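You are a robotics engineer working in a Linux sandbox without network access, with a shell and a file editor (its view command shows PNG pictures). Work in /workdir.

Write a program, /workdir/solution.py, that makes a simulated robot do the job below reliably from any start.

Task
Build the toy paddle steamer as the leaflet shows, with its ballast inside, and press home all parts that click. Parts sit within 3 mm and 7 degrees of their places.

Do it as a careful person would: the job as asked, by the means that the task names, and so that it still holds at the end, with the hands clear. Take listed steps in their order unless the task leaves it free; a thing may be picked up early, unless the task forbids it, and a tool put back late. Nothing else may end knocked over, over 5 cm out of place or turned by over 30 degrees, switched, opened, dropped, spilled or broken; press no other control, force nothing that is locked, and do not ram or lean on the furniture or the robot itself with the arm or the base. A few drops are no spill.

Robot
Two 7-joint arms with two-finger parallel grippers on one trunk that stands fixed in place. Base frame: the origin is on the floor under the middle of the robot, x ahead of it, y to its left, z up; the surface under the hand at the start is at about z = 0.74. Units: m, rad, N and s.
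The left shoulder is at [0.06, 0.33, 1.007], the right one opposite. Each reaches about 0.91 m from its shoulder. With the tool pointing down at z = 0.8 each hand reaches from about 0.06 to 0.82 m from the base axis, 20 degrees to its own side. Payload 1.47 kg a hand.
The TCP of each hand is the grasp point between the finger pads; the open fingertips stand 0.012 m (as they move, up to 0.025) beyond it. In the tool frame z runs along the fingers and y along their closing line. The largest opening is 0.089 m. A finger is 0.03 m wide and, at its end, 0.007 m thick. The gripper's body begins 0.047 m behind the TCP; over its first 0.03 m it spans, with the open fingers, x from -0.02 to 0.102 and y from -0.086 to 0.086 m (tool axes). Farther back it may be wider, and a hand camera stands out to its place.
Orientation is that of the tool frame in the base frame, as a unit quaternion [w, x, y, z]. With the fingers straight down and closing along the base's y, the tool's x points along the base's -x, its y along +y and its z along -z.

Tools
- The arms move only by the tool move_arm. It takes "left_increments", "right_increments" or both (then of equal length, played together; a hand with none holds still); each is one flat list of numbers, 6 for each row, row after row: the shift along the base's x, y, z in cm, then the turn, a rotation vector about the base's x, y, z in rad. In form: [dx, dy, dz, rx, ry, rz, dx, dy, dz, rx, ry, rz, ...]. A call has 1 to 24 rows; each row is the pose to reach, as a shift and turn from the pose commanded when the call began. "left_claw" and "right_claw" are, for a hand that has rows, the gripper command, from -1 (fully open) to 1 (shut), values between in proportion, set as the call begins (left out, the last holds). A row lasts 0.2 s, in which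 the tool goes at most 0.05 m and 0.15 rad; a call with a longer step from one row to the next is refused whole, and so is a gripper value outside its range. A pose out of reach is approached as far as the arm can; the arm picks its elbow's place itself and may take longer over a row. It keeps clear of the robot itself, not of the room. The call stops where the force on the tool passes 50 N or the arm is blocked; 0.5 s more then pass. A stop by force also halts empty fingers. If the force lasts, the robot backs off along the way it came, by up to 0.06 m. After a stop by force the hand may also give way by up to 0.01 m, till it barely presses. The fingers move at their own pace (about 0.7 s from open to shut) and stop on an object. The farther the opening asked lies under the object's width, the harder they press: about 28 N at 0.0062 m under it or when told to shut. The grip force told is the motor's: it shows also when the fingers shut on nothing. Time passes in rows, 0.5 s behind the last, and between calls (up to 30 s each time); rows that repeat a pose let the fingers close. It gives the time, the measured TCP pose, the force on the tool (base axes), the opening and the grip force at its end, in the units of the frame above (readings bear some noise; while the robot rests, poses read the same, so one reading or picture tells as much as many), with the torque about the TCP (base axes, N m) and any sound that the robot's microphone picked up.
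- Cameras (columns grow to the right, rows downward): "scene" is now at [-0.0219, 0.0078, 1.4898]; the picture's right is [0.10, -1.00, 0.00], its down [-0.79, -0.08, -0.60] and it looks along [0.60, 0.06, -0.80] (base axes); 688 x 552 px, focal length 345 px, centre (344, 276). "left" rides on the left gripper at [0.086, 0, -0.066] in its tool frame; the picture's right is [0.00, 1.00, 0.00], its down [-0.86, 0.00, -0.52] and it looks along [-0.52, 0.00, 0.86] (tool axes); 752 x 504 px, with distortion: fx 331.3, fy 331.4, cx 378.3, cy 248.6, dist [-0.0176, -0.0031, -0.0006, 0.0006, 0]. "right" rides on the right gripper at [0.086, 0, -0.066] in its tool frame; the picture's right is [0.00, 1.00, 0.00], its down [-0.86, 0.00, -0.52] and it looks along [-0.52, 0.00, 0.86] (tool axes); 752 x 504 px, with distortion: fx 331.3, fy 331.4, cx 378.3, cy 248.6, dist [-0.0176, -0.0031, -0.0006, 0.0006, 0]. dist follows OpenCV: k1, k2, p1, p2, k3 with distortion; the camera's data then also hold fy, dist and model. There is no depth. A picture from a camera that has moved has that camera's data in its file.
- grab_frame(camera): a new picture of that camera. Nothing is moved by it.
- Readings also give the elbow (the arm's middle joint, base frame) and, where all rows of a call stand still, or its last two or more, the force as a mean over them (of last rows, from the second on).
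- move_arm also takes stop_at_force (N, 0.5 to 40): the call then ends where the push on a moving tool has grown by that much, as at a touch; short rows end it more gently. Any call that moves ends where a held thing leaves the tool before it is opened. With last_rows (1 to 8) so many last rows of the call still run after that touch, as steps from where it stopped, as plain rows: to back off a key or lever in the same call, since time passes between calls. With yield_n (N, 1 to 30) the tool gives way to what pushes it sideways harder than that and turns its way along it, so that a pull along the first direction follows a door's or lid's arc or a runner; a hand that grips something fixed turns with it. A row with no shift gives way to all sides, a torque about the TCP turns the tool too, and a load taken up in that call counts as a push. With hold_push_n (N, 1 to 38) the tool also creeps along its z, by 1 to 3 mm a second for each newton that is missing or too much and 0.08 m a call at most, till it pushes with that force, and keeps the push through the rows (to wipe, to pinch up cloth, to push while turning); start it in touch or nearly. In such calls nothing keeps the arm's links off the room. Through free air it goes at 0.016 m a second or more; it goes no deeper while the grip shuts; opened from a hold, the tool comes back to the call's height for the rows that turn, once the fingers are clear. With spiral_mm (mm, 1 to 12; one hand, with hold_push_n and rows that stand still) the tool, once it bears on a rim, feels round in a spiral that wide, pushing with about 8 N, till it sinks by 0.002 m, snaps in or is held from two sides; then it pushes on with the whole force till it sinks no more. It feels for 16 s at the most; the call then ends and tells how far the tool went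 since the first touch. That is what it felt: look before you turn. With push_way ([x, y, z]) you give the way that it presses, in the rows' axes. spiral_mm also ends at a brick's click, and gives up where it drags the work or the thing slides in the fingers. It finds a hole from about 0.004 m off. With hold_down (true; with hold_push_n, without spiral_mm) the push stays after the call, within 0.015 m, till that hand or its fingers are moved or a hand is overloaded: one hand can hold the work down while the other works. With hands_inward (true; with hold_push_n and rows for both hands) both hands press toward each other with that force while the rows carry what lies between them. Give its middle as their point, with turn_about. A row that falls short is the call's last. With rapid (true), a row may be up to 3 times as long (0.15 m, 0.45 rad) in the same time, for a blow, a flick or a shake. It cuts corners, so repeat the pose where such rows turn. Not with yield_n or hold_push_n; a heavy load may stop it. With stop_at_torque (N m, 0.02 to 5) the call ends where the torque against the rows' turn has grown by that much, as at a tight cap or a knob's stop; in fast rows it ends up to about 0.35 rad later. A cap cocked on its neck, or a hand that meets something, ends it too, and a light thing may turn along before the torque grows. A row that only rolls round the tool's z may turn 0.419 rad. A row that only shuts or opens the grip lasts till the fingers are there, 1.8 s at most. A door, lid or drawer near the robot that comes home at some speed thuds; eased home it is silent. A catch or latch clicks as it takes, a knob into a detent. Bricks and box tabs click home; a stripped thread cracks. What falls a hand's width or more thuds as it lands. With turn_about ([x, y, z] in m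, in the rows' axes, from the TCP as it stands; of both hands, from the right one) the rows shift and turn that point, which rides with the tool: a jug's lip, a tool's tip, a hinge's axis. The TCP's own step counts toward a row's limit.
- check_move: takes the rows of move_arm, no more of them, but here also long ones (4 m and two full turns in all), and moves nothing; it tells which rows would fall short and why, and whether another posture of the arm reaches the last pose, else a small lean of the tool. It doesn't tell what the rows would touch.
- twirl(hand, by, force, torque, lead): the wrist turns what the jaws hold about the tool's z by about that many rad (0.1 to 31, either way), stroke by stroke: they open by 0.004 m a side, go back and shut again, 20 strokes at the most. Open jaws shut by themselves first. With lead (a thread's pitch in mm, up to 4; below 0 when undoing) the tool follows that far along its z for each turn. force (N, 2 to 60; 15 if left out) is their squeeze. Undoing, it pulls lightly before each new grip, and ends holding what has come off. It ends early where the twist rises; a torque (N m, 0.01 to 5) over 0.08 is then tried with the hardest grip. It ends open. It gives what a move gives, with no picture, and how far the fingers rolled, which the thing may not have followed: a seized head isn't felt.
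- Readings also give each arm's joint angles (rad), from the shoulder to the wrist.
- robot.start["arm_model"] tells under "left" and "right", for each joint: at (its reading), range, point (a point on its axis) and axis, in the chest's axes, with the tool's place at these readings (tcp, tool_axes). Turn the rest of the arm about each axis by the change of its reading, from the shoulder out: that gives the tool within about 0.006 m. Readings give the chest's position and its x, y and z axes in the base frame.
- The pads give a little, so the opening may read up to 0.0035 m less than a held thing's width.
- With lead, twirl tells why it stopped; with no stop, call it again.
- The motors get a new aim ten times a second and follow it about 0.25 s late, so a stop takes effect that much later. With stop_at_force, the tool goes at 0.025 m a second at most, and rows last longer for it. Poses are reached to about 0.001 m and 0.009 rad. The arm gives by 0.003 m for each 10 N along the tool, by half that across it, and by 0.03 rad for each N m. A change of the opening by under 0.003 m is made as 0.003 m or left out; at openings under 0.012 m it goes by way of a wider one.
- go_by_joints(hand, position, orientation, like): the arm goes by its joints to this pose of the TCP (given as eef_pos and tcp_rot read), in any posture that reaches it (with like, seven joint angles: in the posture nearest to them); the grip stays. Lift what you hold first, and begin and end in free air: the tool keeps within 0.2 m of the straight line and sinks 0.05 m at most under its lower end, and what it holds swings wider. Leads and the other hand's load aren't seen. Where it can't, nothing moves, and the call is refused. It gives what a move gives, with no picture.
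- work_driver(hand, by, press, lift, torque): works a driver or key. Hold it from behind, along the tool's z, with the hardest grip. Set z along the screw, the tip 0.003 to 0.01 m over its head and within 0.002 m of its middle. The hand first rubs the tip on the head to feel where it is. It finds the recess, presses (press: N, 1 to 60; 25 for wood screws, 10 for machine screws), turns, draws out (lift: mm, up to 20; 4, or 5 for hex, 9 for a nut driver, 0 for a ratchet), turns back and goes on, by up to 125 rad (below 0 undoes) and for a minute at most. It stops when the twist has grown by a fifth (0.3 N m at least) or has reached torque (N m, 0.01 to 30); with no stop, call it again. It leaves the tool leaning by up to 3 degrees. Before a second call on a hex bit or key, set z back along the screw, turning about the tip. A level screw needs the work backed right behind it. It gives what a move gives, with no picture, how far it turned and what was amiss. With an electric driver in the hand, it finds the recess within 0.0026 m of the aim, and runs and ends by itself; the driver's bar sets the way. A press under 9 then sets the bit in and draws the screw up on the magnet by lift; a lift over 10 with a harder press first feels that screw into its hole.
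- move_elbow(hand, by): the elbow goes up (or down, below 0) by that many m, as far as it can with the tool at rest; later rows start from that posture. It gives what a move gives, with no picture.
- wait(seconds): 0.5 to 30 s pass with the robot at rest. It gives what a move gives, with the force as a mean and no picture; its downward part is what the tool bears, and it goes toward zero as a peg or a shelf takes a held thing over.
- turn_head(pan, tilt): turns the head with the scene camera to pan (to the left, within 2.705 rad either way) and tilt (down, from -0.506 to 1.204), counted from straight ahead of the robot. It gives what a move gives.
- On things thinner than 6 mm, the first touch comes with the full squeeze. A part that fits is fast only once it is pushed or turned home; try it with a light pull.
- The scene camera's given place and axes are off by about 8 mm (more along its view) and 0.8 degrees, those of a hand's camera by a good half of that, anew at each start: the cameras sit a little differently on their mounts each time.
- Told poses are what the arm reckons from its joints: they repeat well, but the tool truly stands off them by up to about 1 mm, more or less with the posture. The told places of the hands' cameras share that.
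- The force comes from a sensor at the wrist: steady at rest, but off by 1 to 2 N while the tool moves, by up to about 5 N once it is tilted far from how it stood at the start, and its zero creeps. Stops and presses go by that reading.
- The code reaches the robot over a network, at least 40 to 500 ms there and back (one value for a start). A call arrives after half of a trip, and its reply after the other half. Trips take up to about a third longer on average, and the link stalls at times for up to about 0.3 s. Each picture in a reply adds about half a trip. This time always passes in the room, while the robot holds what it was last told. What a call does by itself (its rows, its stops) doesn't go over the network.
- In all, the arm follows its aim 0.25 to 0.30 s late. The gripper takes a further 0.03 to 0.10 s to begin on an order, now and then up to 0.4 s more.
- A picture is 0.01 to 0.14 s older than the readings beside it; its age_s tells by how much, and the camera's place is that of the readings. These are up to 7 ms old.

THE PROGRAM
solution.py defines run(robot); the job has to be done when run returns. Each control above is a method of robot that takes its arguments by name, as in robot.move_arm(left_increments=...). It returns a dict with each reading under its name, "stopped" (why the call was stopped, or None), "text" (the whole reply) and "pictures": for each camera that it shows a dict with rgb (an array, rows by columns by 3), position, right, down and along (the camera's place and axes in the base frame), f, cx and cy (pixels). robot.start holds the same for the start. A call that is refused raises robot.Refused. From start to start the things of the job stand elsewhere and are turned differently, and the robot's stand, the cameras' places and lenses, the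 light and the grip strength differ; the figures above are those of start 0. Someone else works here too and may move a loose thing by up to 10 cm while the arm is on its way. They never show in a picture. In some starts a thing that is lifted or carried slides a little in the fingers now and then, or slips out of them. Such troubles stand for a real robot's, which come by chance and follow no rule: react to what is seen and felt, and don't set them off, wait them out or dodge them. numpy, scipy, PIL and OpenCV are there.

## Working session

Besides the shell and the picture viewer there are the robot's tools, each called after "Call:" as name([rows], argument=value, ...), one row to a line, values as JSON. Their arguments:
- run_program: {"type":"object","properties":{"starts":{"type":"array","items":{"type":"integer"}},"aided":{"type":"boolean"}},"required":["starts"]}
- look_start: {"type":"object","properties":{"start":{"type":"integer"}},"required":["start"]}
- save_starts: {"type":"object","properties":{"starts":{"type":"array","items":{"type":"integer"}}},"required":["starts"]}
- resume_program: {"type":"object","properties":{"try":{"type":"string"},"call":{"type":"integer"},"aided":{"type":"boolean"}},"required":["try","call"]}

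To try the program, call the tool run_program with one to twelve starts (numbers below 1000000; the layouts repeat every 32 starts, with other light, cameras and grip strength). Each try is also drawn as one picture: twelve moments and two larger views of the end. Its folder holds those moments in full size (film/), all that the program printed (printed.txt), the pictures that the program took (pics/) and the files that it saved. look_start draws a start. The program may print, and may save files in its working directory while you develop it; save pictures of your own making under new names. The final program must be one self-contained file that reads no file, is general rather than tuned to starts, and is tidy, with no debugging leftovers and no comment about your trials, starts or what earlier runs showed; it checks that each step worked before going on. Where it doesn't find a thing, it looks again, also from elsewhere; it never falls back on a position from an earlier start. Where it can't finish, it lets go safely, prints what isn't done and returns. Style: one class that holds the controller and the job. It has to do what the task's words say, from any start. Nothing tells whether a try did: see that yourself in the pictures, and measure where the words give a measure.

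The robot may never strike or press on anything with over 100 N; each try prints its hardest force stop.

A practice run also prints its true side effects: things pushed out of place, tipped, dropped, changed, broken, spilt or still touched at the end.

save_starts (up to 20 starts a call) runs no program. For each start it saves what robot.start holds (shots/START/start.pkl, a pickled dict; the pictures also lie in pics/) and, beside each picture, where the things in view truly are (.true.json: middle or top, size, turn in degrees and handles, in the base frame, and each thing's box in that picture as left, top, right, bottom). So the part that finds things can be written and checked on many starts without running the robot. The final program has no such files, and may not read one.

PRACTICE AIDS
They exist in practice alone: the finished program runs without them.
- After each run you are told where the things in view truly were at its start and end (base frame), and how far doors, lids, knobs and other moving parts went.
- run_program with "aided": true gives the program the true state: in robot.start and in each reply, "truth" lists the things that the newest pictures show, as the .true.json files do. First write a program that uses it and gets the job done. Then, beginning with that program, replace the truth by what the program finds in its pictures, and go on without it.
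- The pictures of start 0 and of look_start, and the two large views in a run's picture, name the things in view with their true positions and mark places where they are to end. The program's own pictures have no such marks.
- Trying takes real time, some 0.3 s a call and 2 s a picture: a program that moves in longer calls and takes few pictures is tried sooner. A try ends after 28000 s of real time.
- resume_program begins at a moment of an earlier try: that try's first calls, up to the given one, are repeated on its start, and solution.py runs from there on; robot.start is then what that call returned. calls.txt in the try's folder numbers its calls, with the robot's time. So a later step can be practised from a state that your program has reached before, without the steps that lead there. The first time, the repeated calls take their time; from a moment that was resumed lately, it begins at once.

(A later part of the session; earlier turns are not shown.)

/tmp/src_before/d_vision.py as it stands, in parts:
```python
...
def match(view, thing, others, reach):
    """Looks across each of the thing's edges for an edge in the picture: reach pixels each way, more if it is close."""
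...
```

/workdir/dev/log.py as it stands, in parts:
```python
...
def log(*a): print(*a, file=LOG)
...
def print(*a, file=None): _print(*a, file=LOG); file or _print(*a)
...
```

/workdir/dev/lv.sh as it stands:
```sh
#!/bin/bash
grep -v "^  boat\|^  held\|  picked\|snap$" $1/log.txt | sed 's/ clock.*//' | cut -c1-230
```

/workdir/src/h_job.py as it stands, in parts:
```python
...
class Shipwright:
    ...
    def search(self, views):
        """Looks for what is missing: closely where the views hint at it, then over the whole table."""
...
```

View /workdir/runs/010_start6/film.png

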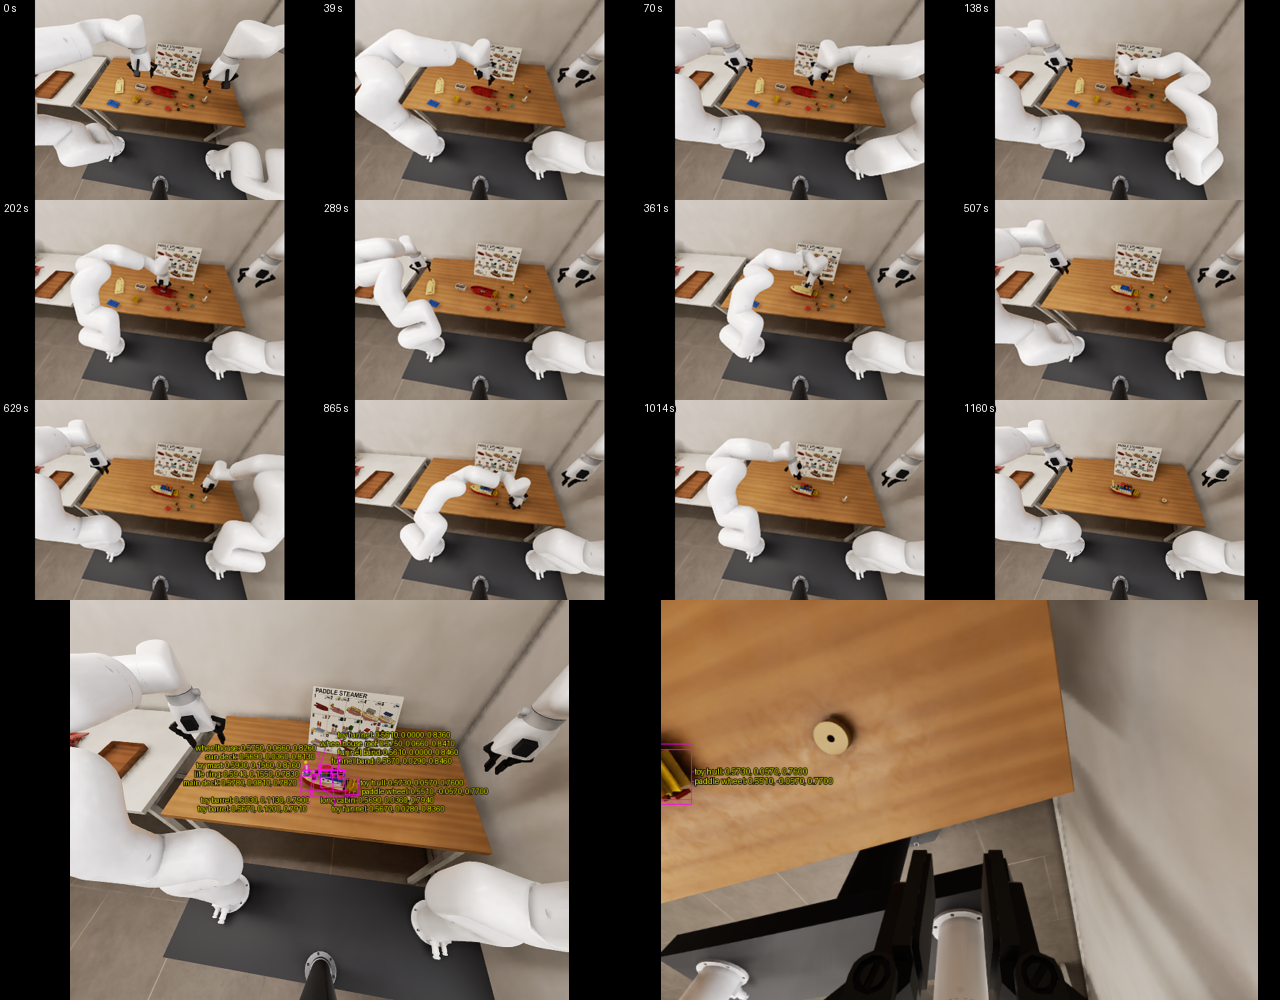

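```bash
cd /workdir/runs && ../dev/lv.sh 010_start7; echo; sed -n '/\[293\] band/,/\[316\]/p;/\[416\] barrel/,/\[474\]/p' 010_start6/log.txt | cut -c1-200
```

```text
errors [-1.2  1.   3.  -0.1 -0.4 -4.8 -2.3  0.6 -0.7  0.2] [ 2.1 -4.4  0.3 -1.8 -3.3  4.9 -8.5 -1.8 -0.9  0.6]
  things deck:0.65 sun deck:0.83 wheel:0.77 cabin:0.80 wheelhouse:0.76 roof:0.88 ring:0.78 lamp:0.81 funnel:0.77 funnel:0.71 mast:0.70 ballast:0.73 band:0.77 band:0.76 barrel:0.71 barrel:0.70 missing {} hull [732.  149.6] -4 reach
== [51] hull -> (0, 0) left cost 3.6 w80 tilt 10/10 at [708. 151.]
  HELD [ 0.3 -0.5  0.2 -0.   0.2  0.1] 0.31 other 0.91 [0.4 0.4 5.5 0.  4.6 0.2]
  [65] F3 stop [ 0.   0.2  2.9  0.2 -0.1  0.1] f [-0.6  0.3  1.4] open -0.1 [-0.   1.7 -0.1  0.7  1.2]
== [67] ballast -> ballast left cost 3.6 w20 tilt 0/0 at [638.  33.]
  [82] F4 stop [ 0.4 -0.3  5.4  0.2 -0.2 -0.1] f [-0.2  0.5  0.5] open 0.1 [ 0.1  1.7 -0.1  0.8  1.2]
      [83] spiral stopped in row 2 (left hand): it sank and bears again, or is held from two sides 
  [84] F2 stop [-0.1 -4.  -0.3 -0.3  0.7 -0. ] f [-0.1 -0.2  1. ] open 0.1 [ 0.1  1.6 -0.1  0.8  1.2]
  push grip none 5/1@-0.5 9/3@-0.5 1/0@-0.5
  sits ballast 1 [ 0.1 -0.4  0.1 -0.   0.4 -0.1] 0.96 other 0.96 [-0.2 -0.3  0.1  0.9  1.6 -0.2]
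== [90] wheel -> paddle wheel left cost 1.3 w27.6 tilt 20/20 at [557. 323.]
  [104] F4 free [-0.   0.6  0.2 -0.1  0.1  0.2] f [ 0.1 -0.4  0.4] open -0.5 [ 0.3  1.3 -0.3  1.4 -0.1]
  sits paddle wheel 1 [ 0.1  0.6  0.2 -5.7  5.4 -0. ] 0.87 other 0.57 [ 2.7 -0.8  4.9 -2.5  0.6 -0.6]
== [107] deck -> main deck left cost 2.5 w40 tilt 0/0 at [736. 281.]
  [121] F4 stop [ 0.2 -0.1  1.5 -0.3  0.2 -0.1] f [-0.1  0.4  1.3] open -0.1 [-0.1  1.6  0.1  0.9  1.1]
  push grip CLICK 6/1@1.5 11/3@1.1 15/4@1.0 18/4@0.4 1/0@0.6
== [128] cabin -> long cabin left cost 1.5 w47.2 tilt 20/20 at [616. 460.]
  HELD [0.9 0.4 1.4 0.1 1.6 0. ] 0.40 other 0.86 [ 0.7  0.6  4.5  0.1 -1.5  0.1]
  [143] F4 stop [ 0.3  0.2  1.1  0.  -0.2 -0.1] f [-0.4 -0.3  1.6] open -0.3 [0.1 1.5 0.2 1.1 1. ]
  push grip CLICK 6/1@0.9 12/4@0.8 16/3@0.7 23/7@0.6 22/2@0.3 25/3@-0.5 1/0@-0.3
== [152] sun deck -> sun deck right cost 1.8 w54 tilt 10/10 at [501. 149.]
  HELD [-0.1 -0.5  0.6  0.   0.7 -0. ] 0.48 other 0.58 [-1.7 -0.6  2.1 -0.  -0.1 -0. ]
  [167] F4 stop [ 0.1  0.4  4.2  0.1  0.1 -0.1] f [-0.4 -0.7 -0.6] open 0.1 [ 0.7  1.3 -0.6  0.9  0.2]
  [169] F2 stop [-0.7  4.  -0.3  0.3 -0.2 -0.2] f [-0.7 -1.1  0.1] open 0.1 [ 0.6  1.3 -0.6  0.9  0.2]
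  push grip none 4/2@-0.4 8/4@-0.4 11/4@-0.6 17/8@-0.7 18/2@-0.8 24/6@-1.2 24/4@-1.3 24/1@-1.4 25/2@-1.5 2/1@-0.9
== [181] press sun deck
  sits sun deck 1 [-0.3 -0.1  0.2 -0.3  0.2  0. ] 0.80 other 0.81 [-0.3 -0.1  0.3 -0.3  0.3  0. ]
  push TIPS CLICK 5/3@0.2 8/1@0.1 12/4@0.0 16/4@-0.1 19/2@-0.1 23/4@-0.2 25/2@-1.4 2/1@-0.9
== [195] funnel -> aft funnel right cost 3.1 w21.1 tilt 10/80 at [ 677. -173.]
  [212] F4 stop [-0.3  0.2  1.2 -0.1  0.2 -0.1] f [-0.7 -1.   1. ] open -0.3 [ 1.1  1.5  0.4  0.8 -2. ]
  push grip CLICK 5/2@0.9 10/4@-0.5 3/1@-0.4
== [217] funnel -> fore funnel left cost 4.2 w21.1 tilt 20/70 at [567. -67.]
  [233] F4 stop [ 0.3 -0.9  1.6  0.2  0.   0.2] f [-0.2 -0.4  1.8] open -0.3 [1.1 1.9 0.4 0.7 1.1]
  push grip CLICK 7/1@1.3 12/2@0.2 1/2@0.3
== [238] band -> aft band right cost 1.0 w23.6 tilt 0/0 at [ 628. -309.]
  [255] F4 stop [ 0.3  0.6  0.8  0.  -0.1 -0.1] f [-0.5 -0.7  1. ] open -0.5 [ 0.3  1.2 -0.3  1.2  0. ]
  push grip none 5/3@0.8 6/1@0.8 8/3@0.7 0/1@0.9
  sits aft band 1 [-0.2  0.   0.1  0.  -0.  -0. ] 0.78 other 0.72 [ 0.6  0.9  1.9  0.5  0.5 -0. ]
== [262] band -> fore band right cost 1.6 w23.6 tilt 0/0 at [ 534. -274.]
  [277] F4 free [ 0.4 -0.2 -0.6 -0.1 -0.1 -0.1] f [-1.2 -1.8  2.5] open 0.2 [ 0.3  1.  -0.2  1.3 -0. ]
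  push grip none 6/3@-0.7 8/4@-0.8 9/4@-0.9 2/1@-0.8
  sits fore band 1 [ 0.1 -0.1 -0.   0.2 -0.2  0. ] 0.76 other 0.68 [ 0.8  0.3  0.7  1.  -1.6  0. ]
== [284] wheelhouse -> wheelhouse left cost 1.1 w36 tilt 10/10 at [457. 290.]
  HELD [ 2.   0.3  1.2 -0.  -0.7  0.1] 0.41 other 0.78 [ 0.5  0.5  4.   0.  -1.9  0. ]
  [298] F4 stop [ 0.3 -0.3  1.3  0.2  0.3 -0.3] f [-0.1  0.4  1.6] open 0.0 [0.1 1.5 0.1 1.1 1. ]
  push grip none 5/2@1.0 11/3@0.9 15/3@0.8 20/4@0.9 23/4@0.8 26/4@0.7 26/2@0.7 27/2@0.6 3/0@1.4
== [309] press wheelhouse
  sits wheelhouse 1 [-0.  -0.1  0.3 -0.2  0.  -0.1] 0.91 other 0.91 [ 0.2 -0.   0.9 -0.4  0.  -0.2]
      [322] move_arm stopped in row 3 (left hand): the held thing left the tool 
  push TIPS CLICK 5/1@0.1 10/2@-0.1 14/2@-0.2 20/4@-0.8 22/2@-0.7 26/4@-1.0 29/4@-1.7 3/1@-0.9 3/1@-0.8
== [324] roof -> roof left cost 2.5 w42 tilt 10/10 at [ 575. -174.]
  [339] F4 stop [ 0.1 -0.2  1.2  0.1 -0.1 -0.1] f [-0.2 -0.6  1.1] open -0.1 [ 0.   1.7 -0.2  0.9  1.3]
  push grip CLICK 5/2@1.0 10/2@0.9 14/3@0.8 18/3@0.7 22/3@0.5 24/3@0.4 25/3@-0.5 1/0@-0.4
== [349] ring -> life ring left cost 7.3 w33 tilt 40/40 at [ 676. -236.]
  [365] F4 stop [0.3 0.2 0.7 0.1 0.  0.2] f [-0.1 -0.3  1.6] open -0.3 [ 0.9  1.9 -0.   0.3 -1.2]
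  push grip none 6/2@0.7 8/2@0.7 2/0@0.7
  sits life ring 1 [ 0.4  0.1  0.   0.   0.  -0. ] 0.83 other 0.85 [ 0.6 -0.4  3.6 -3.9 -1.5 -0. ]
== [371] barrel -> (90, 0) right cost 7.3 w18 tilt 10/10 at [731. -45.]
  [384] F3 stop [ 0.3 -0.1  2.   0.1 -0.   0. ] f [-0.6 -1.7 -0.4] open 0.2 [ 0.1  2.2 -0.3  0.5  1.1]
== [386] barrel -> port barrel left cost 4.5 w18 tilt 10/80 at [515. -80.]
  [401] F4 stop [ 0.3 -0.2  4.6 -0.3  0.  -0.2] f [ 0.2 -0.4  0.6] open -0.5 [ 1.1  1.5  0.2  1.  -2. ]
  [403] F2 stop [ 0.2  0.  -0.6 -0.9 -0.2 -0.1] f [-0.1  0.1  1.6] open -0.5 [ 1.1  1.5  0.2  1.  -2. ]
  push grip CLICK 1/0@-0.6
== [406] barrel -> (90, 0) right cost 12.6 w18 tilt 30/30 at [787.  27.]
  [421] F3 stop [ 0.5 -0.   2.8 -0.  -0.1  0.2] f [-0.5 -2.1 -0.2] open 0.2 [ 0.6  1.8  0.1  0.4 -1.2]
== [423] barrel -> (20, 0) right cost 7.1 w18 tilt 10/60 at [650. -80.]
  [436] F3 stop [ 0.4 -0.1  2.7 -0.1 -0.1  0.1] f [-0.4 -1.8  0.2] open -0.5 [-0.2  1.3 -1.1  0.9  2.1]
== [438] barrel -> starboard barrel left cost 1.9 w18 tilt 20/20 at [556. 191.]
  [454] F4 stop [ 0.3 -0.2  5.8  0.  -0.1  0. ] f [0.4 0.  0.8] open -0.5 [0.1 1.2 0.2 1.2 1.1]
  [456] F2 stop [ 0.4  0.1  0.2 -0.2 -0.6 -0. ] f [0.3 0.3 0.5] open -0.5 [0.1 1.2 0.2 1.2 1.1]
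  push grip CLICK 0/0@0.2
== [459] mast -> mast right cost 1.0 w12.4 tilt 30/30 at [ 777. -305.]
  [475] F4 stop [ 0.3  0.3  0.   0.1 -0.2  0. ] f [-0.1 -1.   5.9] open 0.1 [ 0.4  0.8 -0.5  0.7  0.1]
  push grip none 10/4@-0.1 12/2@-0.1 12/2@-0.1 11/2@-0.1 12/1@-0.1 12/1@-0.1 7/2@-0.1
  sits mast 1 [-0.1 -0.4  0.1 -0.4  0.1  0. ] 0.78 other 0.78 [ 0.1 -0.2  3.4 -0.9  0.7  0. ]
== [486] lamp -> mast lamp left cost 1.2 w16 tilt 0/0 at [ 446. -103.]
  HELD [ 0.1  0.9  0.4  0.  -0.1  0. ] 0.64 other 0.93 [-1.6  1.   1.8 -0.  -2.2 -0. ]
  [502] F4 stop [ 0.4 -0.2  8.8  0.2 -0.1 -0.2] f [0.3 0.  1.1] open -0.2 [ 0.3  1.3 -0.2  1.1  0. ]
  [504] F2 stop [-2.4 -0.3  8.6 -0.1 -0.1  0.1] f [0.3 0.5 1.2] open -0.2 [ 0.2  1.4 -0.2  1.1  0. ]
  [513] F4 free [ 0.1 -0.3 -0.9 -0.1 -0.1 -0.1] f [-0.7  0.2  7.7] open -0.2 [ 0.2  1.3 -0.2  1.1  0. ]
  push grip CLICK 11/1@-1.4 15/1@-1.4 18/1@-1.6 21/0@-2.9 7/0@-2.7
  sits paddle wheel 3 [-1.   0.5 -0.5 -8.1  8.  -0.5] 0.70 other 0.48 [-1.2  0.4 -1.4 -0.2  1.3 -0.8]
  sits aft band 3 [ 0.3  0.2 -0.1 -0.1  0.3 -0. ] 0.65 other 0.69 [ 0.1  0.1  0.3 -1.3  2.4  0. ]
  sits fore band 3 [-0.   0.1 -0.1 -0.3  0.4  0. ] 0.68 other 0.68 [-0.2 -0.1 -0.2 -1.9  1.5  0. ]
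  sits life ring 3 [ 0.1  0.5  0.7 -0.3  0.2  0. ] 0.69 other 0.71 [ 0.1  0.5  1.1 -0.4 -0.4 -0. ]
The paddle steamer is built.
end 531 1325.8 1342 done 17 fast 10

== [293] band -> aft band right cost 1.1 w23.6 tilt 0/0 at [399. -86.] clock 652.3 real 521
  picked [-0.1 -0.2 -0. ] score 0.78 open -0.6 [ 0.4  2.4 -0.1  0.6  0.2]
  held [-0.5  0.9 -0.3 -0.  -0.7 -0. ] 0.60 other 0.61 [-0.3  0.9 -0.4 -0.  -0.7 -0. ]
  boat [ 0.   0.1 -0.2 -0.1  0.1 -0.1] 0.8
  [307] F4 stop [ 0.1  0.3 17.6  0.   0.1  0. ] f [-0.2  0.1  0.1] open -0.6 [ 0.5  1.6 -0.3  1.1 -0.6]
  [309] F2 stop [-1.1  2.3 -0.4  0.1 -0.3  0. ] f [-0.3  0.2  0.5] open -0.6 [ 0.5  1.6 -0.3  1.  -0.6]
  push grip none 6/3@-0.5 6/1@-0.5 7/1@-0.6 1/0@-0.4
  boat [ 0.1  2.1 -0.1  0.  -0.1 -0. ] 0.79
  sits aft band 1 [-0.4 -0.1  0.3  0.2 -0.2 -0. ] 0.75 other 0.71 [-0.2  0.4  1.1  0.9 -0.8 -0. ]
== [316] wheelhouse -> wheelhouse right cost 1.1 w36 tilt 0/0 at [ 552. -198.] clock 710.1 real 624
== [416] barrel -> port barrel right cost 4.6 w18 tilt 10/80 at [451. -72.] clock 889.7 real 872
  picked [-0.3  0.6  1.7] score 0.83 open 0.0 [ 0.4  2.3 -0.5  0.5 -1.7]
  held [ 1.5  0.2  0.3 -0.  -0.1 -0. ] 0.50 other 0.55 [ 2.4  0.2 -0.4 -0.  -0.1 -0. ]
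  boat [-0.8  0.5 -0.9 -0.1  0.  -0.1] 0.75
  [432] F4 stop [-0.1  0.2  3.6 -0.   0.1 -0.1] f [ 0.7 -0.2  0.1] open 0.0 [-0.1  1.3 -1.4  1.4  2.4]
      [433] spiral stopped in row 2 (right hand): it sank and bears again, or is held from two sides snap
  [434] F2 stop [-0.2  0.2 -1.3 -0.3 -1.6 -1.5] f [ 0.7 -0.4  1. ] open 0.0 [-0.1  1.2 -1.4  1.4  2.4]
  push grip CLICK 1/1@-1.2
== [437] barrel -> (20, 0) right cost 8.2 w18 tilt 30/40 at [ 652. -119.] clock 949.6 real 949
  picked [ 0.3 -0.5  0. ] score 0.82 open 0.0 [ 0.4  1.9  0.5  0.3 -1.4]
  held [ 0.3  0.5 -0.  -0.   0.4 -0. ] 0.56 other 0.55 [ 0.3  0.5  0.  -0.   0.4 -0. ]
  [451] F3 stop [-0.2  0.2  2.6 -0.3 -0.1  0.1] f [-0.1 -0.1  0.9] open 0.0 [ 0.1  1.5 -0.1  1.6  0. ]
== [453] barrel -> starboard barrel left cost 1.9 w18 tilt 20/20 at [383. -32.] clock 988.2 real 979
  picked [ 1.4  4.1 -0. ] score 0.84 open 0.0 [ 0.7  1.8 -0.4  1.2  0.3]
  held [-0.6 -0.1 -0.1 -0.  -0.   0. ] 0.70 other 0.69 [-0.5 -0.1 -0.2 -0.  -0.   0. ]
  boat [ 0.2 -0.1  0.8  0.2 -0.   0.5] 0.7
  [469] F4 stop [ 0.3 -0.4  5.7  0.2  0.4  0. ] f [-0.8  0.   0. ] open 0.0 [0.4 1.8 0.2 0.8 1.5]
      [470] spiral stopped in row 2 (left hand): it sank and bears again, or is held from two sides snap
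  [471] F2 stop [-0.  -0.4  0.3  0.  -0.1  0. ] f [-0.9  0.3  0.2] open 0.0 [0.4 1.8 0.2 0.8 1.5]
  push grip CLICK 0/1@0.3
== [474] mast -> mast right cost 0.2 w12.4 tilt 10/10 at [ 514. -305.] clock 1032.9 real 1037
```

```bash
cd /workdir/runs && ls 010_start6 | grep -v "^v0\|^state"; cat 010_start6/printed.txt; tail -5 010_start6/calls.txt; ls 010_start6/pics | tail -4; du -sh 010_start6 .; df -h . | tail -1; python - <<'E'
import json,glob
f=sorted(glob.glob('/workdir/runs/010_start6/pics/*.json'))[-1]; print(f, open(f).read()[:1500])
E
```

```text
calls.txt
film
film.png
log.txt
pics
printed.txt
solution.py
Setback: the fingers missed the deck.
Setback: the band has slipped out of the fingers.
The paddle steamer is built.
529 1142.3 s grab_frame
530 1146.0 s move_arm
531 1146.3 s grab_frame
532 1158.4 s move_arm
533 1160.2 s go_by_joints
580_left.json
580_left.png
582_left.json
582_left.png
129M	010_start6
1.8G	.
/dev/vda        252G  3.7G   78G   5% /
/workdir/runs/010_start6/pics/582_left.json {"position": [0.5473, -0.0614, 0.9978], "right": [-0.9759, 0.2183, -0.0025], "down": [0.1854, 0.8348, 0.5184], "along": [0.1152, 0.5054, -0.8551], "f": 331.3, "cx": 378.3, "cy": 248.6, "fy": 331.4, "dist": [-0.0176, -0.0031, -0.0006, 0.0006, 0], "model": "radial", "age_s": 0.046}
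```

```bash
cd /workdir && cat > dev/an.py <<'E'
import sys,re,glob
for d in sorted(sum((glob.glob(f'/workdir/runs/{a}*') for a in sys.argv[1:]),[]),key=lambda d:(d[:17],int(d.split('start')[1]))):
    L=open(d+'/log.txt').read().split('\n'); head=''; shown=None
    print('#####',d.split('/')[-1],L[-2][:60])
    for i,l in enumerate(L):
        if l.startswith('=='): head=re.sub(r' clock.*','',l); continue
        bad=any(k in l for k in('Setback','NOT SITTING','examine','Traceback','Error','REFUSED','While letting','Not done','TURNED','TIPS none','thud','fall short','blocked'))
        if 'stopped' in l and 'spiral' not in l and 'held thing' not in l: bad=True
        m=re.search(r'F2 (stop|free) \[\s*(\S+)\s+(\S+)\s+(\S+)',l)
        if m and float(m[4])>3: bad=True; l=l[:70]
        if l.startswith('  things') and 'missing {}' not in l: bad=True; l=l[l.index('missing'):]
        m=re.search(r'sits (.*?) \d \[.*?\] (\S+) other (\S+)',l)
        if m and max(float(m[2]),float(m[3]))<0.55: bad=True
        m=re.match(r'  boat .* (\S+)$',l)
        if m and (m[1]=='None' or float(m[1])<0.58): bad=True
        if bad:
            if shown!=head: print(head[:75]); shown=head
            print('   ',re.sub(r' +',' ',l)[:170])
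E
python dev/an.py 010
```

```text
##### 010_start6 end 533 1160.2 1175 done 17 fast 10
== [89] deck -> main deck left cost 2.9 w40 tilt 0/0 at [605. 501.]
    Setback: the fingers missed the deck.
     examine deck at [582. 583. 753.] found 0.86 at [582. 583. 753.] rest (0, 0) perched False
== [240] band -> fore band right cost 1.1 w23.6 tilt 0/0 at [ 629. -372.]
    Setback: the band has slipped out of the fingers.
     examine band at [ 607. -321. 747.] found 0.83 at [ 607. -322. 747.] rest (0, 0) perched False
##### 010_start7 end 531 1325.8 1342 done 17 fast 10
== [486] lamp -> mast lamp left cost 1.2 w16 tilt 0/0 at [ 446. -103.]
     [504] F2 stop [-2.4 -0.3 8.6 -0.1 -0.1 0.1] f [0.3 0.5 1.2] open -
```

Call:
run_program(starts=[0,1,2,3,4,5,8,9,10,11], aided=true)

```text
start 0: the program ran to its end; ended at 1312 s after 560 calls; force stops 0; side effects: none; picture: runs/011_start0/film.png
truly, at the start (base frame, m): toy hull middle [0.56, 0.038, 0.76], turned -95.0 degrees; ballast block middle [0.562, 0.28, 0.748], turned -125.0 degrees; paddle wheel middle [0.43, 0.291, 0.762], turned -73.0 degrees; funnel band middle [0.382, -0.078, 0.747], turned -102.0 degrees; funnel band middle [0.596, -0.212, 0.747], turned -72.0 degrees; toy mast middle [0.699, -0.317, 0.781], turned -65.0 degrees; life ring middle [0.661, -0.219, 0.744], turned 84.0 degrees; main deck middle [0.769, 0.44, 0.753], turned -4.0 degrees; long cabin middle [0.51, 0.52, 0.755], turned 21.0 degrees; sun deck middle [0.405, 0.46, 0.752], turned -85.0 degrees; wheelhouse middle [0.684, 0.255, 0.753], turned 125.0 degrees; wheelhouse roof middle [0.673, 0.079, 0.747], turned -127.0 degrees; toy funnel middle [0.454, 0.143, 0.75], turned -154.0 degrees; toy barrel middle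 [0.482, -0.318, 0.749], turned -175.0 degrees; toy funnel middle [0.414, -0.375, 0.75], turned -157.0 degrees; toy barrel middle [0.702, -0.047, 0.749], turned 122.0 degrees
truly, at the end (base frame, m): toy hull middle [0.565, 0.036, 0.76], turned -92.0 degrees; paddle wheel middle [0.569, 0.152, 0.77], turned -92.0 degrees; funnel band middle [0.566, 0.066, 0.846], turned -62.0 degrees; funnel band middle [0.567, 0.095, 0.846], turned -12.0 degrees; toy mast middle [0.561, -0.064, 0.816], turned -32.0 degrees; life ring middle [0.562, -0.064, 0.783], turned 135.0 degrees; main deck middle [0.564, 0.012, 0.782], turned -92.0 degrees; long cabin middle [0.566, 0.058, 0.794], turned -92.0 degrees; sun deck middle [0.566, 0.058, 0.813], turned -92.0 degrees; wheelhouse middle [0.565, 0.027, 0.826], turned 88.0 degrees; wheelhouse roof middle [0.565, 0.027, 0.841], turned 88.0 degrees; toy funnel middle [0.567, 0.095, 0.836], turned 148.0 degrees; toy barrel middle [0.545, -0.023, 0.79], turned -147.0 degrees; toy funnel middle [0.566, 0.066, 0.836], turned -92.0 degrees; toy barrel middle [0.581, -0.024, 0.79], turned -35.0 degrees; mast lamp middle [0.561, -0.064, 0.852], turned 73.0 degrees
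Setback: the boat is not where it was.
The paddle steamer is built.

start 1: the program ran to its end; ended at 955 s after 460 calls; force stops 0; side effects: none; picture: runs/011_start1/film.png
truly, at the start (base frame, m): toy hull middle [0.528, 0.067, 0.76], turned -97.0 degrees; ballast block middle [0.666, -0.008, 0.748], turned 82.0 degrees; paddle wheel middle [0.388, 0.227, 0.762], turned -96.0 degrees; funnel band middle [0.517, -0.323, 0.747], turned 19.0 degrees; funnel band middle [0.618, -0.081, 0.747], turned -174.0 degrees; toy mast middle [0.661, -0.324, 0.781], turned -58.0 degrees; life ring middle [0.439, -0.131, 0.744], turned -85.0 degrees; main deck middle [0.701, 0.355, 0.753], turned 18.0 degrees; long cabin middle [0.49, 0.35, 0.755], turned -138.0 degrees; sun deck middle [0.462, 0.47, 0.752], turned -23.0 degrees; wheelhouse middle [0.62, 0.238, 0.753], turned 89.0 degrees; wheelhouse roof middle [0.63, -0.139, 0.747], turned 108.0 degrees; toy funnel middle [0.405, 0.065, 0.75], turned -3.0 degrees; toy barrel middle [0.55, -0.14, 0.749], turned 102.0 degrees; toy funnel middle [0.443, -0.339, 0.75], turned -143.0 degrees; toy barrel middle [0.445, -0.061, 0.749], turned 95.0 degrees
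truly, at the end (base frame, m): toy hull middle [0.536, 0.065, 0.76], turned -99.0 degrees; paddle wheel middle [0.554, 0.181, 0.77], turned -99.0 degrees; funnel band middle [0.545, 0.124, 0.846], turned 86.0 degrees; funnel band middle [0.541, 0.095, 0.846], turned -111.0 degrees; toy mast middle [0.521, -0.034, 0.816], turned -23.0 degrees; life ring middle [0.52, -0.033, 0.783], turned -78.0 degrees; main deck middle [0.532, 0.042, 0.782], turned -99.0 degrees; long cabin middle [0.539, 0.087, 0.794], turned 81.0 degrees; sun deck middle [0.539, 0.087, 0.813], turned -99.0 degrees; wheelhouse middle [0.535, 0.056, 0.826], turned -98.0 degrees; wheelhouse roof middle [0.535, 0.056, 0.841], turned 81.0 degrees; toy funnel middle [0.541, 0.095, 0.836], turned -128.0 degrees; toy barrel middle [0.545, 0.003, 0.79], turned -53.0 degrees; toy funnel middle [0.545, 0.124, 0.836], turned 141.0 degrees; toy barrel middle [0.509, 0.009, 0.79], turned -130.0 degrees; mast lamp middle [0.521, -0.034, 0.852], turned 74.0 degrees
The paddle steamer is built.

start 2: the program ran to its end; ended at 508 s after 250 calls; force stops 0; side effects: none; picture: runs/011_start2/film.png
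truly, at the start (base frame, m): toy hull middle [0.595, 0.121, 0.76], turned -70.0 degrees; ballast block middle [0.472, 0.232, 0.748], turned -96.0 degrees; paddle wheel middle [0.526, 0.359, 0.762], turned -65.0 degrees; funnel band middle [0.413, 0.134, 0.747], turned -124.0 degrees; funnel band middle [0.545, -0.048, 0.747], turned 173.0 degrees; toy mast middle [0.551, -0.288, 0.781], turned -125.0 degrees; life ring middle [0.672, -0.155, 0.744], turned 88.0 degrees; main deck middle [0.752, 0.21, 0.753], turned -92.0 degrees; long cabin middle [0.583, 0.529, 0.755], turned 120.0 degrees; sun deck middle [0.454, 0.472, 0.752], turned 79.0 degrees; wheelhouse middle [0.401, -0.169, 0.753], turned 43.0 degrees; wheelhouse roof middle [0.733, -0.138, 0.747], turned -30.0 degrees; toy funnel middle [0.532, -0.126, 0.75], turned -169.0 degrees; toy barrel middle [0.63, -0.103, 0.749], turned 35.0 degrees; toy funnel middle [0.784, 0.055, 0.75], turned 131.0 degrees; toy barrel middle [0.465, -0.194, 0.749], turned 72.0 degrees
truly, at the end (base frame, m): toy hull middle [0.594, 0.121, 0.76], turned -71.0 degrees; paddle wheel middle [0.556, 0.23, 0.77], turned -70.0 degrees; funnel band middle [0.413, 0.134, 0.747], turned -124.0 degrees; funnel band middle [0.545, -0.048, 0.747], turned 173.0 degrees; toy mast middle [0.551, -0.288, 0.781], turned -125.0 degrees; life ring middle [0.672, -0.155, 0.744], turned 88.0 degrees; main deck middle [0.602, 0.098, 0.782], turned -71.0 degrees; long cabin middle [0.587, 0.141, 0.794], turned 110.0 degrees; sun deck middle [0.587, 0.141, 0.813], turned -70.0 degrees; wheelhouse middle [0.401, -0.169, 0.753], turned 43.0 degrees; wheelhouse roof middle [0.733, -0.138, 0.747], turned -30.0 degrees; toy funnel middle [0.575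, 0.176, 0.836], turned 140.0 degrees; toy barrel middle [0.63, -0.103, 0.749], turned 35.0 degrees; toy funnel middle [0.784, 0.055, 0.75], turned 131.0 degrees; toy barrel middle [0.465, -0.194, 0.749], turned 72.0 degrees; mast lamp middle [0.409, 0.182, 0.749], turned -58.0 degrees
Setback: the ballast has slipped out of the fingers.
Setback: the left arm did not get where it was sent.
Setback: the left arm did not get where it was sent.
Setback: the left arm did not get where it was sent.
Setback: the left arm did not get where it was sent.
Setback: the left arm did not get where it was sent.
Setback: the left arm did not get where it was sent.
While letting go: the left arm did not get where it was sent.
While letting go: the left arm did not get where it was sent.
While letting go: the left arm did not get where it was sent.
Not done: the fore funnel is not fitted; the aft band is not fitted; the fore band is not fitted; the wheelhouse is not fitted; the roof is not fitted; the life ring is not fitted; the port barrel is not fitted; the starboard barrel is not fitted; the mast is not fitted; the mast lamp is not fitted.

start 3: the program ran to its end; ended at 1042 s after 506 calls; force stops 0; side effects: none; picture: runs/011_start3/film.png
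truly, at the start (base frame, m): toy hull middle [0.615, 0.044, 0.76], turned 154.0 degrees; ballast block middle [0.465, -0.209, 0.748], turned -142.0 degrees; paddle wheel middle [0.41, 0.186, 0.762], turned -64.0 degrees; funnel band middle [0.673, -0.288, 0.747], turned 128.0 degrees; funnel band middle [0.424, -0.485, 0.747], turned -47.0 degrees; toy mast middle [0.701, -0.348, 0.781], turned -102.0 degrees; life ring middle [0.693, -0.097, 0.744], turned 175.0 degrees; main deck middle [0.71, 0.324, 0.753], turned 2.0 degrees; long cabin middle [0.541, 0.325, 0.755], turned 106.0 degrees; sun deck middle [0.412, 0.417, 0.752], turned 34.0 degrees; wheelhouse middle [0.464, -0.293, 0.753], turned 103.0 degrees; wheelhouse roof middle [0.465, -0.105, 0.747], turned 26.0 degrees; toy funnel middle [0.577, -0.323, 0.75], turned 68.0 degrees; toy barrel middle [0.422, 0.094, 0.749], turned 66.0 degrees; toy funnel middle [0.398, -0.391, 0.75], turned -70.0 degrees; toy barrel middle [0.534, -0.394, 0.749], turned -144.0 degrees
truly, at the end (base frame, m): toy hull middle [0.585, 0.05, 0.76], turned 105.0 degrees; paddle wheel middle [0.614, -0.062, 0.77], turned -76.0 degrees; funnel band middle [0.599, -0.007, 0.846], turned -113.0 degrees; funnel band middle [0.592, 0.021, 0.846], turned 73.0 degrees; toy mast middle [0.559, 0.146, 0.816], turned -57.0 degrees; life ring middle [0.558, 0.146, 0.783], turned -145.0 degrees; main deck middle [0.578, 0.073, 0.782], turned 105.0 degrees; long cabin middle [0.59, 0.029, 0.794], turned 105.0 degrees; sun deck middle [0.59, 0.029, 0.813], turned 105.0 degrees; wheelhouse middle [0.582, 0.059, 0.826], turned -75.0 degrees; wheelhouse roof middle [0.582, 0.059, 0.841], turned 105.0 degrees; toy funnel middle [0.592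, 0.021, 0.836], turned 135.0 degrees; toy barrel middle [0.587, 0.113, 0.791], turned 73.0 degrees; toy funnel middle [0.6, -0.007, 0.836], turned -74.0 degrees; toy barrel middle [0.552, 0.103, 0.79], turned 149.0 degrees; mast lamp middle [0.559, 0.146, 0.852], turned -180.0 degrees
Setback: the deck has slipped out of the fingers.
The paddle steamer is built.

start 4: the program ran to its end; ended at 1156 s after 567 calls; force stops 0; side effects: none; picture: runs/011_start4/film.png
truly, at the start (base frame, m): toy hull middle [0.564, 0.016, 0.76], turned -90.0 degrees; ballast block middle [0.652, 0.183, 0.748], turned -15.0 degrees; paddle wheel middle [0.521, 0.27, 0.762], turned -106.0 degrees; funnel band middle [0.369, -0.194, 0.747], turned -160.0 degrees; funnel band middle [0.696, -0.044, 0.747], turned -86.0 degrees; toy mast middle [0.542, -0.337, 0.781], turned -121.0 degrees; life ring middle [0.769, -0.317, 0.744], turned -85.0 degrees; main deck middle [0.691, 0.335, 0.753], turned -78.0 degrees; long cabin middle [0.554, 0.484, 0.755], turned -79.0 degrees; sun deck middle [0.393, 0.37, 0.752], turned -77.0 degrees; wheelhouse middle [0.435, -0.182, 0.753], turned 27.0 degrees; wheelhouse roof middle [0.445, 0.138, 0.747], turned 151.0 degrees; toy funnel middle [0.569, -0.185, 0.75], turned -19.0 degrees; toy barrel middle [0.443, -0.39, 0.749], turned 175.0 degrees; toy funnel middle [0.702, 0.069, 0.75], turned 1.0 degrees; toy barrel middle [0.484, 0.059, 0.749], turned 115.0 degrees
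truly, at the end (base frame, m): toy hull middle [0.63, -0.026, 0.76], turned -88.0 degrees; paddle wheel middle [0.627, 0.09, 0.77], turned -88.0 degrees; funnel band middle [0.629, 0.004, 0.846], turned -179.0 degrees; funnel band middle [0.629, 0.033, 0.846], turned 6.0 degrees; toy mast middle [0.633, -0.126, 0.816], turned -105.0 degrees; life ring middle [0.633, -0.126, 0.783], turned -68.0 degrees; main deck middle [0.631, -0.05, 0.782], turned -88.0 degrees; long cabin middle [0.629, -0.004, 0.794], turned 92.0 degrees; sun deck middle [0.629, -0.004, 0.813], turned -88.0 degrees; wheelhouse middle [0.63, -0.035, 0.826], turned 91.0 degrees; wheelhouse roof middle [0.63, -0.035, 0.841], turned -89.0 degrees; toy funnel middle [0.628, 0.033, 0.836], turned 136.0 degrees; toy barrel middle [0.65, -0.086, 0.79], turned -77.0 degrees; toy funnel middle [0.629, 0.004, 0.836], turned -58.0 degrees; toy barrel middle [0.614, -0.087, 0.79], turned -148.0 degrees; mast lamp middle [0.633, -0.126, 0.852], turned -38.0 degrees
Setback: the boat is not where it was.
Setback: the sun deck has slipped out of the fingers.
Setback: the barrel has slipped out of the fingers.
The paddle steamer is built.

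start 5: the program ran to its end; ended at 1119 s after 526 calls; force stops 0; side effects: none; picture: runs/011_start5/film.png
truly, at the start (base frame, m): toy hull middle [0.647, 0.015, 0.76], turned -34.0 degrees; ballast block middle [0.474, -0.076, 0.748], turned -119.0 degrees; paddle wheel middle [0.447, 0.083, 0.762], turned -74.0 degrees; funnel band middle [0.621, -0.336, 0.747], turned -46.0 degrees; funnel band middle [0.652, -0.447, 0.747], turned -136.0 degrees; toy mast middle [0.742, -0.264, 0.781], turned -101.0 degrees; life ring middle [0.775, -0.196, 0.744], turned -7.0 degrees; main deck middle [0.76, 0.424, 0.753], turned 164.0 degrees; long cabin middle [0.667, 0.239, 0.755], turned 151.0 degrees; sun deck middle [0.45, 0.356, 0.752], turned 39.0 degrees; wheelhouse middle [0.532, -0.257, 0.753], turned 125.0 degrees; wheelhouse roof middle [0.515, -0.189, 0.747], turned -169.0 degrees; toy funnel middle [0.589, -0.202, 0.75], turned -13.0 degrees; toy barrel middle [0.726, -0.201, 0.749], turned -133.0 degrees; toy funnel middle [0.671, -0.137, 0.75], turned -66.0 degrees; toy barrel middle [0.672, -0.292, 0.749], turned -109.0 degrees
truly, at the end (base frame, m): toy hull middle [0.605, 0.039, 0.76], turned -77.0 degrees; paddle wheel middle [0.578, 0.151, 0.77], turned -77.0 degrees; funnel band middle [0.599, 0.068, 0.846], turned 44.0 degrees; funnel band middle [0.592, 0.096, 0.846], turned -18.0 degrees; toy mast middle [0.628, -0.059, 0.816], turned -72.0 degrees; life ring middle [0.628, -0.059, 0.783], turned 21.0 degrees; main deck middle [0.611, 0.015, 0.782], turned -77.0 degrees; long cabin middle [0.6, 0.06, 0.794], turned 103.0 degrees; sun deck middle [0.6, 0.06, 0.813], turned -77.0 degrees; wheelhouse middle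 [0.607, 0.03, 0.826], turned -77.0 degrees; wheelhouse roof middle [0.607, 0.03, 0.841], turned -77.0 degrees; toy funnel middle [0.591, 0.096, 0.836], turned 149.0 degrees; toy barrel middle [0.637, -0.016, 0.79], turned 128.0 degrees; toy funnel middle [0.598, 0.068, 0.836], turned -120.0 degrees; toy barrel middle [0.602, -0.024, 0.79], turned -147.0 degrees; mast lamp middle [0.628, -0.059, 0.852], turned 96.0 degrees
The paddle steamer is built.

start 8: the program ran to its end; ended at 1229 s after 524 calls; force stops 0; side effects: none; picture: runs/011_start8/film.png
truly, at the start (base frame, m): toy hull middle [0.634, -0.065, 0.76], turned -177.0 degrees; ballast block middle [0.625, 0.119, 0.748], turned 170.0 degrees; paddle wheel middle [0.447, 0.221, 0.762], turned -68.0 degrees; funnel band middle [0.71, -0.344, 0.747], turned 20.0 degrees; funnel band middle [0.462, -0.273, 0.747], turned -96.0 degrees; toy mast middle [0.791, -0.273, 0.781], turned -73.0 degrees; life ring middle [0.575, -0.169, 0.744], turned -95.0 degrees; main deck middle [0.803, 0.375, 0.753], turned -174.0 degrees; long cabin middle [0.63, 0.326, 0.755], turned -87.0 degrees; sun deck middle [0.542, 0.503, 0.752], turned -77.0 degrees; wheelhouse middle [0.518, -0.27, 0.753], turned 6.0 degrees; wheelhouse roof middle [0.727, 0.069, 0.747], turned 87.0 degrees; toy funnel middle [0.749, 0.147, 0.75], turned -62.0 degrees; toy barrel middle [0.454, -0.012, 0.749], turned -14.0 degrees; toy funnel middle [0.547, -0.413, 0.75], turned -167.0 degrees; toy barrel middle [0.41, -0.093, 0.749], turned 109.0 degrees
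truly, at the end (base frame, m): toy hull middle [0.598, -0.041, 0.76], turned 120.0 degrees; paddle wheel middle [0.657, -0.141, 0.77], turned -60.0 degrees; funnel band middle [0.628, -0.092, 0.846], turned -26.0 degrees; funnel band middle [0.613, -0.067, 0.846], turned -170.0 degrees; toy mast middle [0.547, 0.045, 0.816], turned -59.0 degrees; life ring middle [0.547, 0.045, 0.783], turned -52.0 degrees; main deck middle [0.586, -0.02, 0.782], turned 120.0 degrees; long cabin middle [0.609, -0.06, 0.794], turned -59.0 degrees; sun deck middle [0.609, -0.06, 0.813], turned 121.0 degrees; wheelhouse middle [0.593, -0.033, 0.826], turned -59.0 degrees; wheelhouse roof middle [0.593, -0.033, 0.841], turned 120.0 degrees; toy funnel middle [0.613, -0.067, 0.836], turned 150.0 degrees; toy barrel middle [0.552, 0.001, 0.79], turned -134.0 degrees; toy funnel middle [0.628, -0.092, 0.836], turned -135.0 degrees; toy barrel middle [0.583, 0.02, 0.79], turned 60.0 degrees; mast lamp middle [0.547, 0.045, 0.852], turned -71.0 degrees
Setback: the life ring does not go into its seat.
The paddle steamer is built.

start 9: the program ran to its end; ended at 1657 s after 784 calls; force stops 2, the hardest at 54 N; side effects: none; picture: runs/011_start9/film.png
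truly, at the start (base frame, m): toy hull middle [0.6, -0.059, 0.76], turned -93.0 degrees; ballast block middle [0.544, 0.345, 0.748], turned 31.0 degrees; paddle wheel middle [0.442, 0.102, 0.762], turned -67.0 degrees; funnel band middle [0.727, -0.158, 0.747], turned -169.0 degrees; funnel band middle [0.468, 0.01, 0.747], turned 178.0 degrees; toy mast middle [0.58, -0.37, 0.781], turned -94.0 degrees; life ring middle [0.73, -0.295, 0.744], turned 15.0 degrees; main deck middle [0.669, 0.183, 0.753], turned -17.0 degrees; long cabin middle [0.542, 0.465, 0.755], turned -120.0 degrees; sun deck middle [0.763, 0.375, 0.752], turned 28.0 degrees; wheelhouse middle [0.436, -0.143, 0.753], turned -71.0 degrees; wheelhouse roof middle [0.494, -0.248, 0.747], turned 38.0 degrees; toy funnel middle [0.637, -0.27, 0.75], turned 168.0 degrees; toy barrel middle [0.539, -0.48, 0.749], turned -4.0 degrees; toy funnel middle [0.829, -0.337, 0.75], turned 96.0 degrees; toy barrel middle [0.719, -0.08, 0.749], turned 13.0 degrees
truly, at the end (base frame, m): toy hull middle [0.617, -0.056, 0.76], turned -94.0 degrees; paddle wheel middle [0.625, 0.059, 0.77], turned -94.0 degrees; funnel band middle [0.619, -0.027, 0.846], turned -94.0 degrees; funnel band middle [0.621, 0.003, 0.846], turned -156.0 degrees; toy mast middle [0.609, -0.156, 0.816], turned -85.0 degrees; life ring middle [0.609, -0.156, 0.783], turned 40.0 degrees; main deck middle [0.615, -0.08, 0.782], turned -94.0 degrees; long cabin middle [0.618, -0.034, 0.794], turned 86.0 degrees; sun deck middle [0.618, -0.034, 0.813], turned -94.0 degrees; wheelhouse middle [0.616, -0.065, 0.826], turned 86.0 degrees; wheelhouse roof middle [0.617, -0.065, 0.841], turned 86.0 degrees; toy funnel middle [0.621, 0.003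, 0.836], turned 146.0 degrees; toy barrel middle [0.594, -0.115, 0.791], turned -165.0 degrees; toy funnel middle [0.619, -0.026, 0.836], turned -158.0 degrees; toy barrel middle [0.63, -0.118, 0.79], turned -60.0 degrees; mast lamp middle [0.609, -0.156, 0.852], turned 49.0 degrees
Setback: the fingers missed the ballast.
Setback: the wheelhouse has slipped out of the fingers.
Setback: the wheelhouse does not click.
Setback: the wheelhouse does not click.
Setback: the wheelhouse does not click.
Setback: the wheelhouse does not click.
Setback: the roof does not click.
Setback: the roof does not click.
Setback: the roof does not click.
Setback: the roof does not click.
Not done: the wheelhouse is not pressed home; the roof is not pressed home.

start 10: the program ran to its end; ended at 753 s after 305 calls; force stops 0; side effects: none; picture: runs/011_start10/film.png
truly, at the start (base frame, m): toy hull middle [0.601, 0.178, 0.76], turned 168.0 degrees; ballast block middle [0.399, 0.166, 0.748], turned 34.0 degrees; paddle wheel middle [0.389, 0.361, 0.762], turned -92.0 degrees; funnel band middle [0.353, 0.066, 0.747], turned -21.0 degrees; funnel band middle [0.52, -0.348, 0.747], turned 154.0 degrees; toy mast middle [0.485, -0.116, 0.781], turned -77.0 degrees; life ring middle [0.412, -0.091, 0.744], turned -17.0 degrees; main deck middle [0.646, 0.496, 0.753], turned -95.0 degrees; long cabin middle [0.51, 0.318, 0.755], turned -111.0 degrees; sun deck middle [0.517, 0.448, 0.752], turned -74.0 degrees; wheelhouse middle [0.499, -0.189, 0.753], turned -9.0 degrees; wheelhouse roof middle [0.527, 0.029, 0.747], turned 26.0 degrees; toy funnel middle [0.718, -0.132, 0.75], turned -176.0 degrees; toy barrel middle [0.684, -0.077, 0.749], turned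 -4.0 degrees; toy funnel middle [0.399, -0.278, 0.75], turned 138.0 degrees; toy barrel middle [0.591, -0.056, 0.749], turned -51.0 degrees
truly, at the end (base frame, m): toy hull middle [0.603, 0.179, 0.76], turned 168.0 degrees; paddle wheel middle [0.716, 0.154, 0.77], turned 168.0 degrees; funnel band middle [0.353, 0.066, 0.747], turned -21.0 degrees; funnel band middle [0.52, -0.348, 0.747], turned 154.0 degrees; toy mast middle [0.485, -0.116, 0.781], turned -77.0 degrees; life ring middle [0.412, -0.091, 0.744], turned -17.0 degrees; main deck middle [0.58, 0.184, 0.782], turned 168.0 degrees; long cabin middle [0.625, 0.174, 0.794], turned 168.0 degrees; sun deck middle [0.625, 0.174, 0.813], turned 168.0 degrees; wheelhouse middle [0.499, -0.189, 0.753], turned -9.0 degrees; wheelhouse roof middle [0.527, 0.029, 0.747], turned 26.0 degrees; toy funnel middle [0.661, 0.166, 0.836], turned -88.0 degrees; toy barrel middle [0.684, -0.077, 0.749], turned -4.0 degrees; toy funnel middle [0.425, -0.192, 0.751], turned 128.0 degrees; toy barrel middle [0.591, -0.056, 0.749], turned -51.0 degrees; mast lamp middle [0.393, -0.179, 0.749], turned 101.0 degrees
Setback: the fingers missed the funnel.
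Setback: there is no way to fit the fore funnel.
Setback: there is no way to fit the fore funnel.
Setback: there is no way to fit the fore funnel.
Setback: there is no way to fit the fore funnel.
Setback: there is no way to fit the fore funnel.
Setback: there is no way to fit the fore funnel.
Not done: the fore funnel is not fitted; the aft band is not fitted; the fore band is not fitted; the wheelhouse is not fitted; the roof is not fitted; the life ring is not fitted; the port barrel is not fitted; the starboard barrel is not fitted; the mast is not fitted; the mast lamp is not fitted.

start 11: the program ran to its end; ended at 939 s after 442 calls; force stops 0; side effects: none; picture: runs/011_start11/film.png
truly, at the start (base frame, m): toy hull middle [0.59, -0.046, 0.76], turned 76.0 degrees; ballast block middle [0.367, -0.018, 0.748], turned -158.0 degrees; paddle wheel middle [0.404, 0.173, 0.762], turned -102.0 degrees; funnel band middle [0.367, -0.214, 0.747], turned 25.0 degrees; funnel band middle [0.695, -0.467, 0.747], turned 170.0 degrees; toy mast middle [0.645, -0.381, 0.781], turned -65.0 degrees; life ring middle [0.671, -0.314, 0.744], turned -37.0 degrees; main deck middle [0.731, 0.269, 0.753], turned 100.0 degrees; long cabin middle [0.452, 0.301, 0.755], turned 172.0 degrees; sun deck middle [0.569, 0.171, 0.752], turned 51.0 degrees; wheelhouse middle [0.519, -0.245, 0.753], turned 64.0 degrees; wheelhouse roof middle [0.438, -0.322, 0.747], turned 4.0 degrees; toy funnel middle [0.501, -0.322, 0.75], turned -128.0 degrees; toy barrel middle [0.645, -0.212, 0.749], turned 101.0 degrees; toy funnel middle [0.723, -0.167, 0.75], turned -94.0 degrees; toy barrel middle [0.402, -0.134, 0.749], turned -32.0 degrees
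truly, at the end (base frame, m): toy hull middle [0.596, -0.048, 0.76], turned 77.0 degrees; paddle wheel middle [0.571, -0.161, 0.77], turned -103.0 degrees; funnel band middle [0.584, -0.105, 0.846], turned 88.0 degrees; funnel band middle [0.59, -0.077, 0.846], turned -112.0 degrees; toy mast middle [0.618, 0.05, 0.816], turned -32.0 degrees; life ring middle [0.618, 0.051, 0.783], turned -8.0 degrees; main deck middle [0.601, -0.024, 0.782], turned 77.0 degrees; long cabin middle [0.591, -0.069, 0.794], turned 77.0 degrees; sun deck middle [0.591, -0.069, 0.813], turned 77.0 degrees; wheelhouse middle [0.598, -0.039, 0.826], turned 78.0 degrees; wheelhouse roof middle [0.598, -0.039, 0.841], turned 78.0 degrees; toy funnel middle [0.59, -0.077, 0.836], turned 122.0 degrees; toy barrel middle [0.592, 0.015, 0.79], turned 137.0 degrees; toy funnel middle [0.583, -0.105, 0.836], turned -87.0 degrees; toy barrel middle [0.627, 0.007, 0.79], turned -133.0 degrees; mast lamp middle [0.618, 0.05, 0.852], turned 72.0 degrees
The paddle steamer is built.
```

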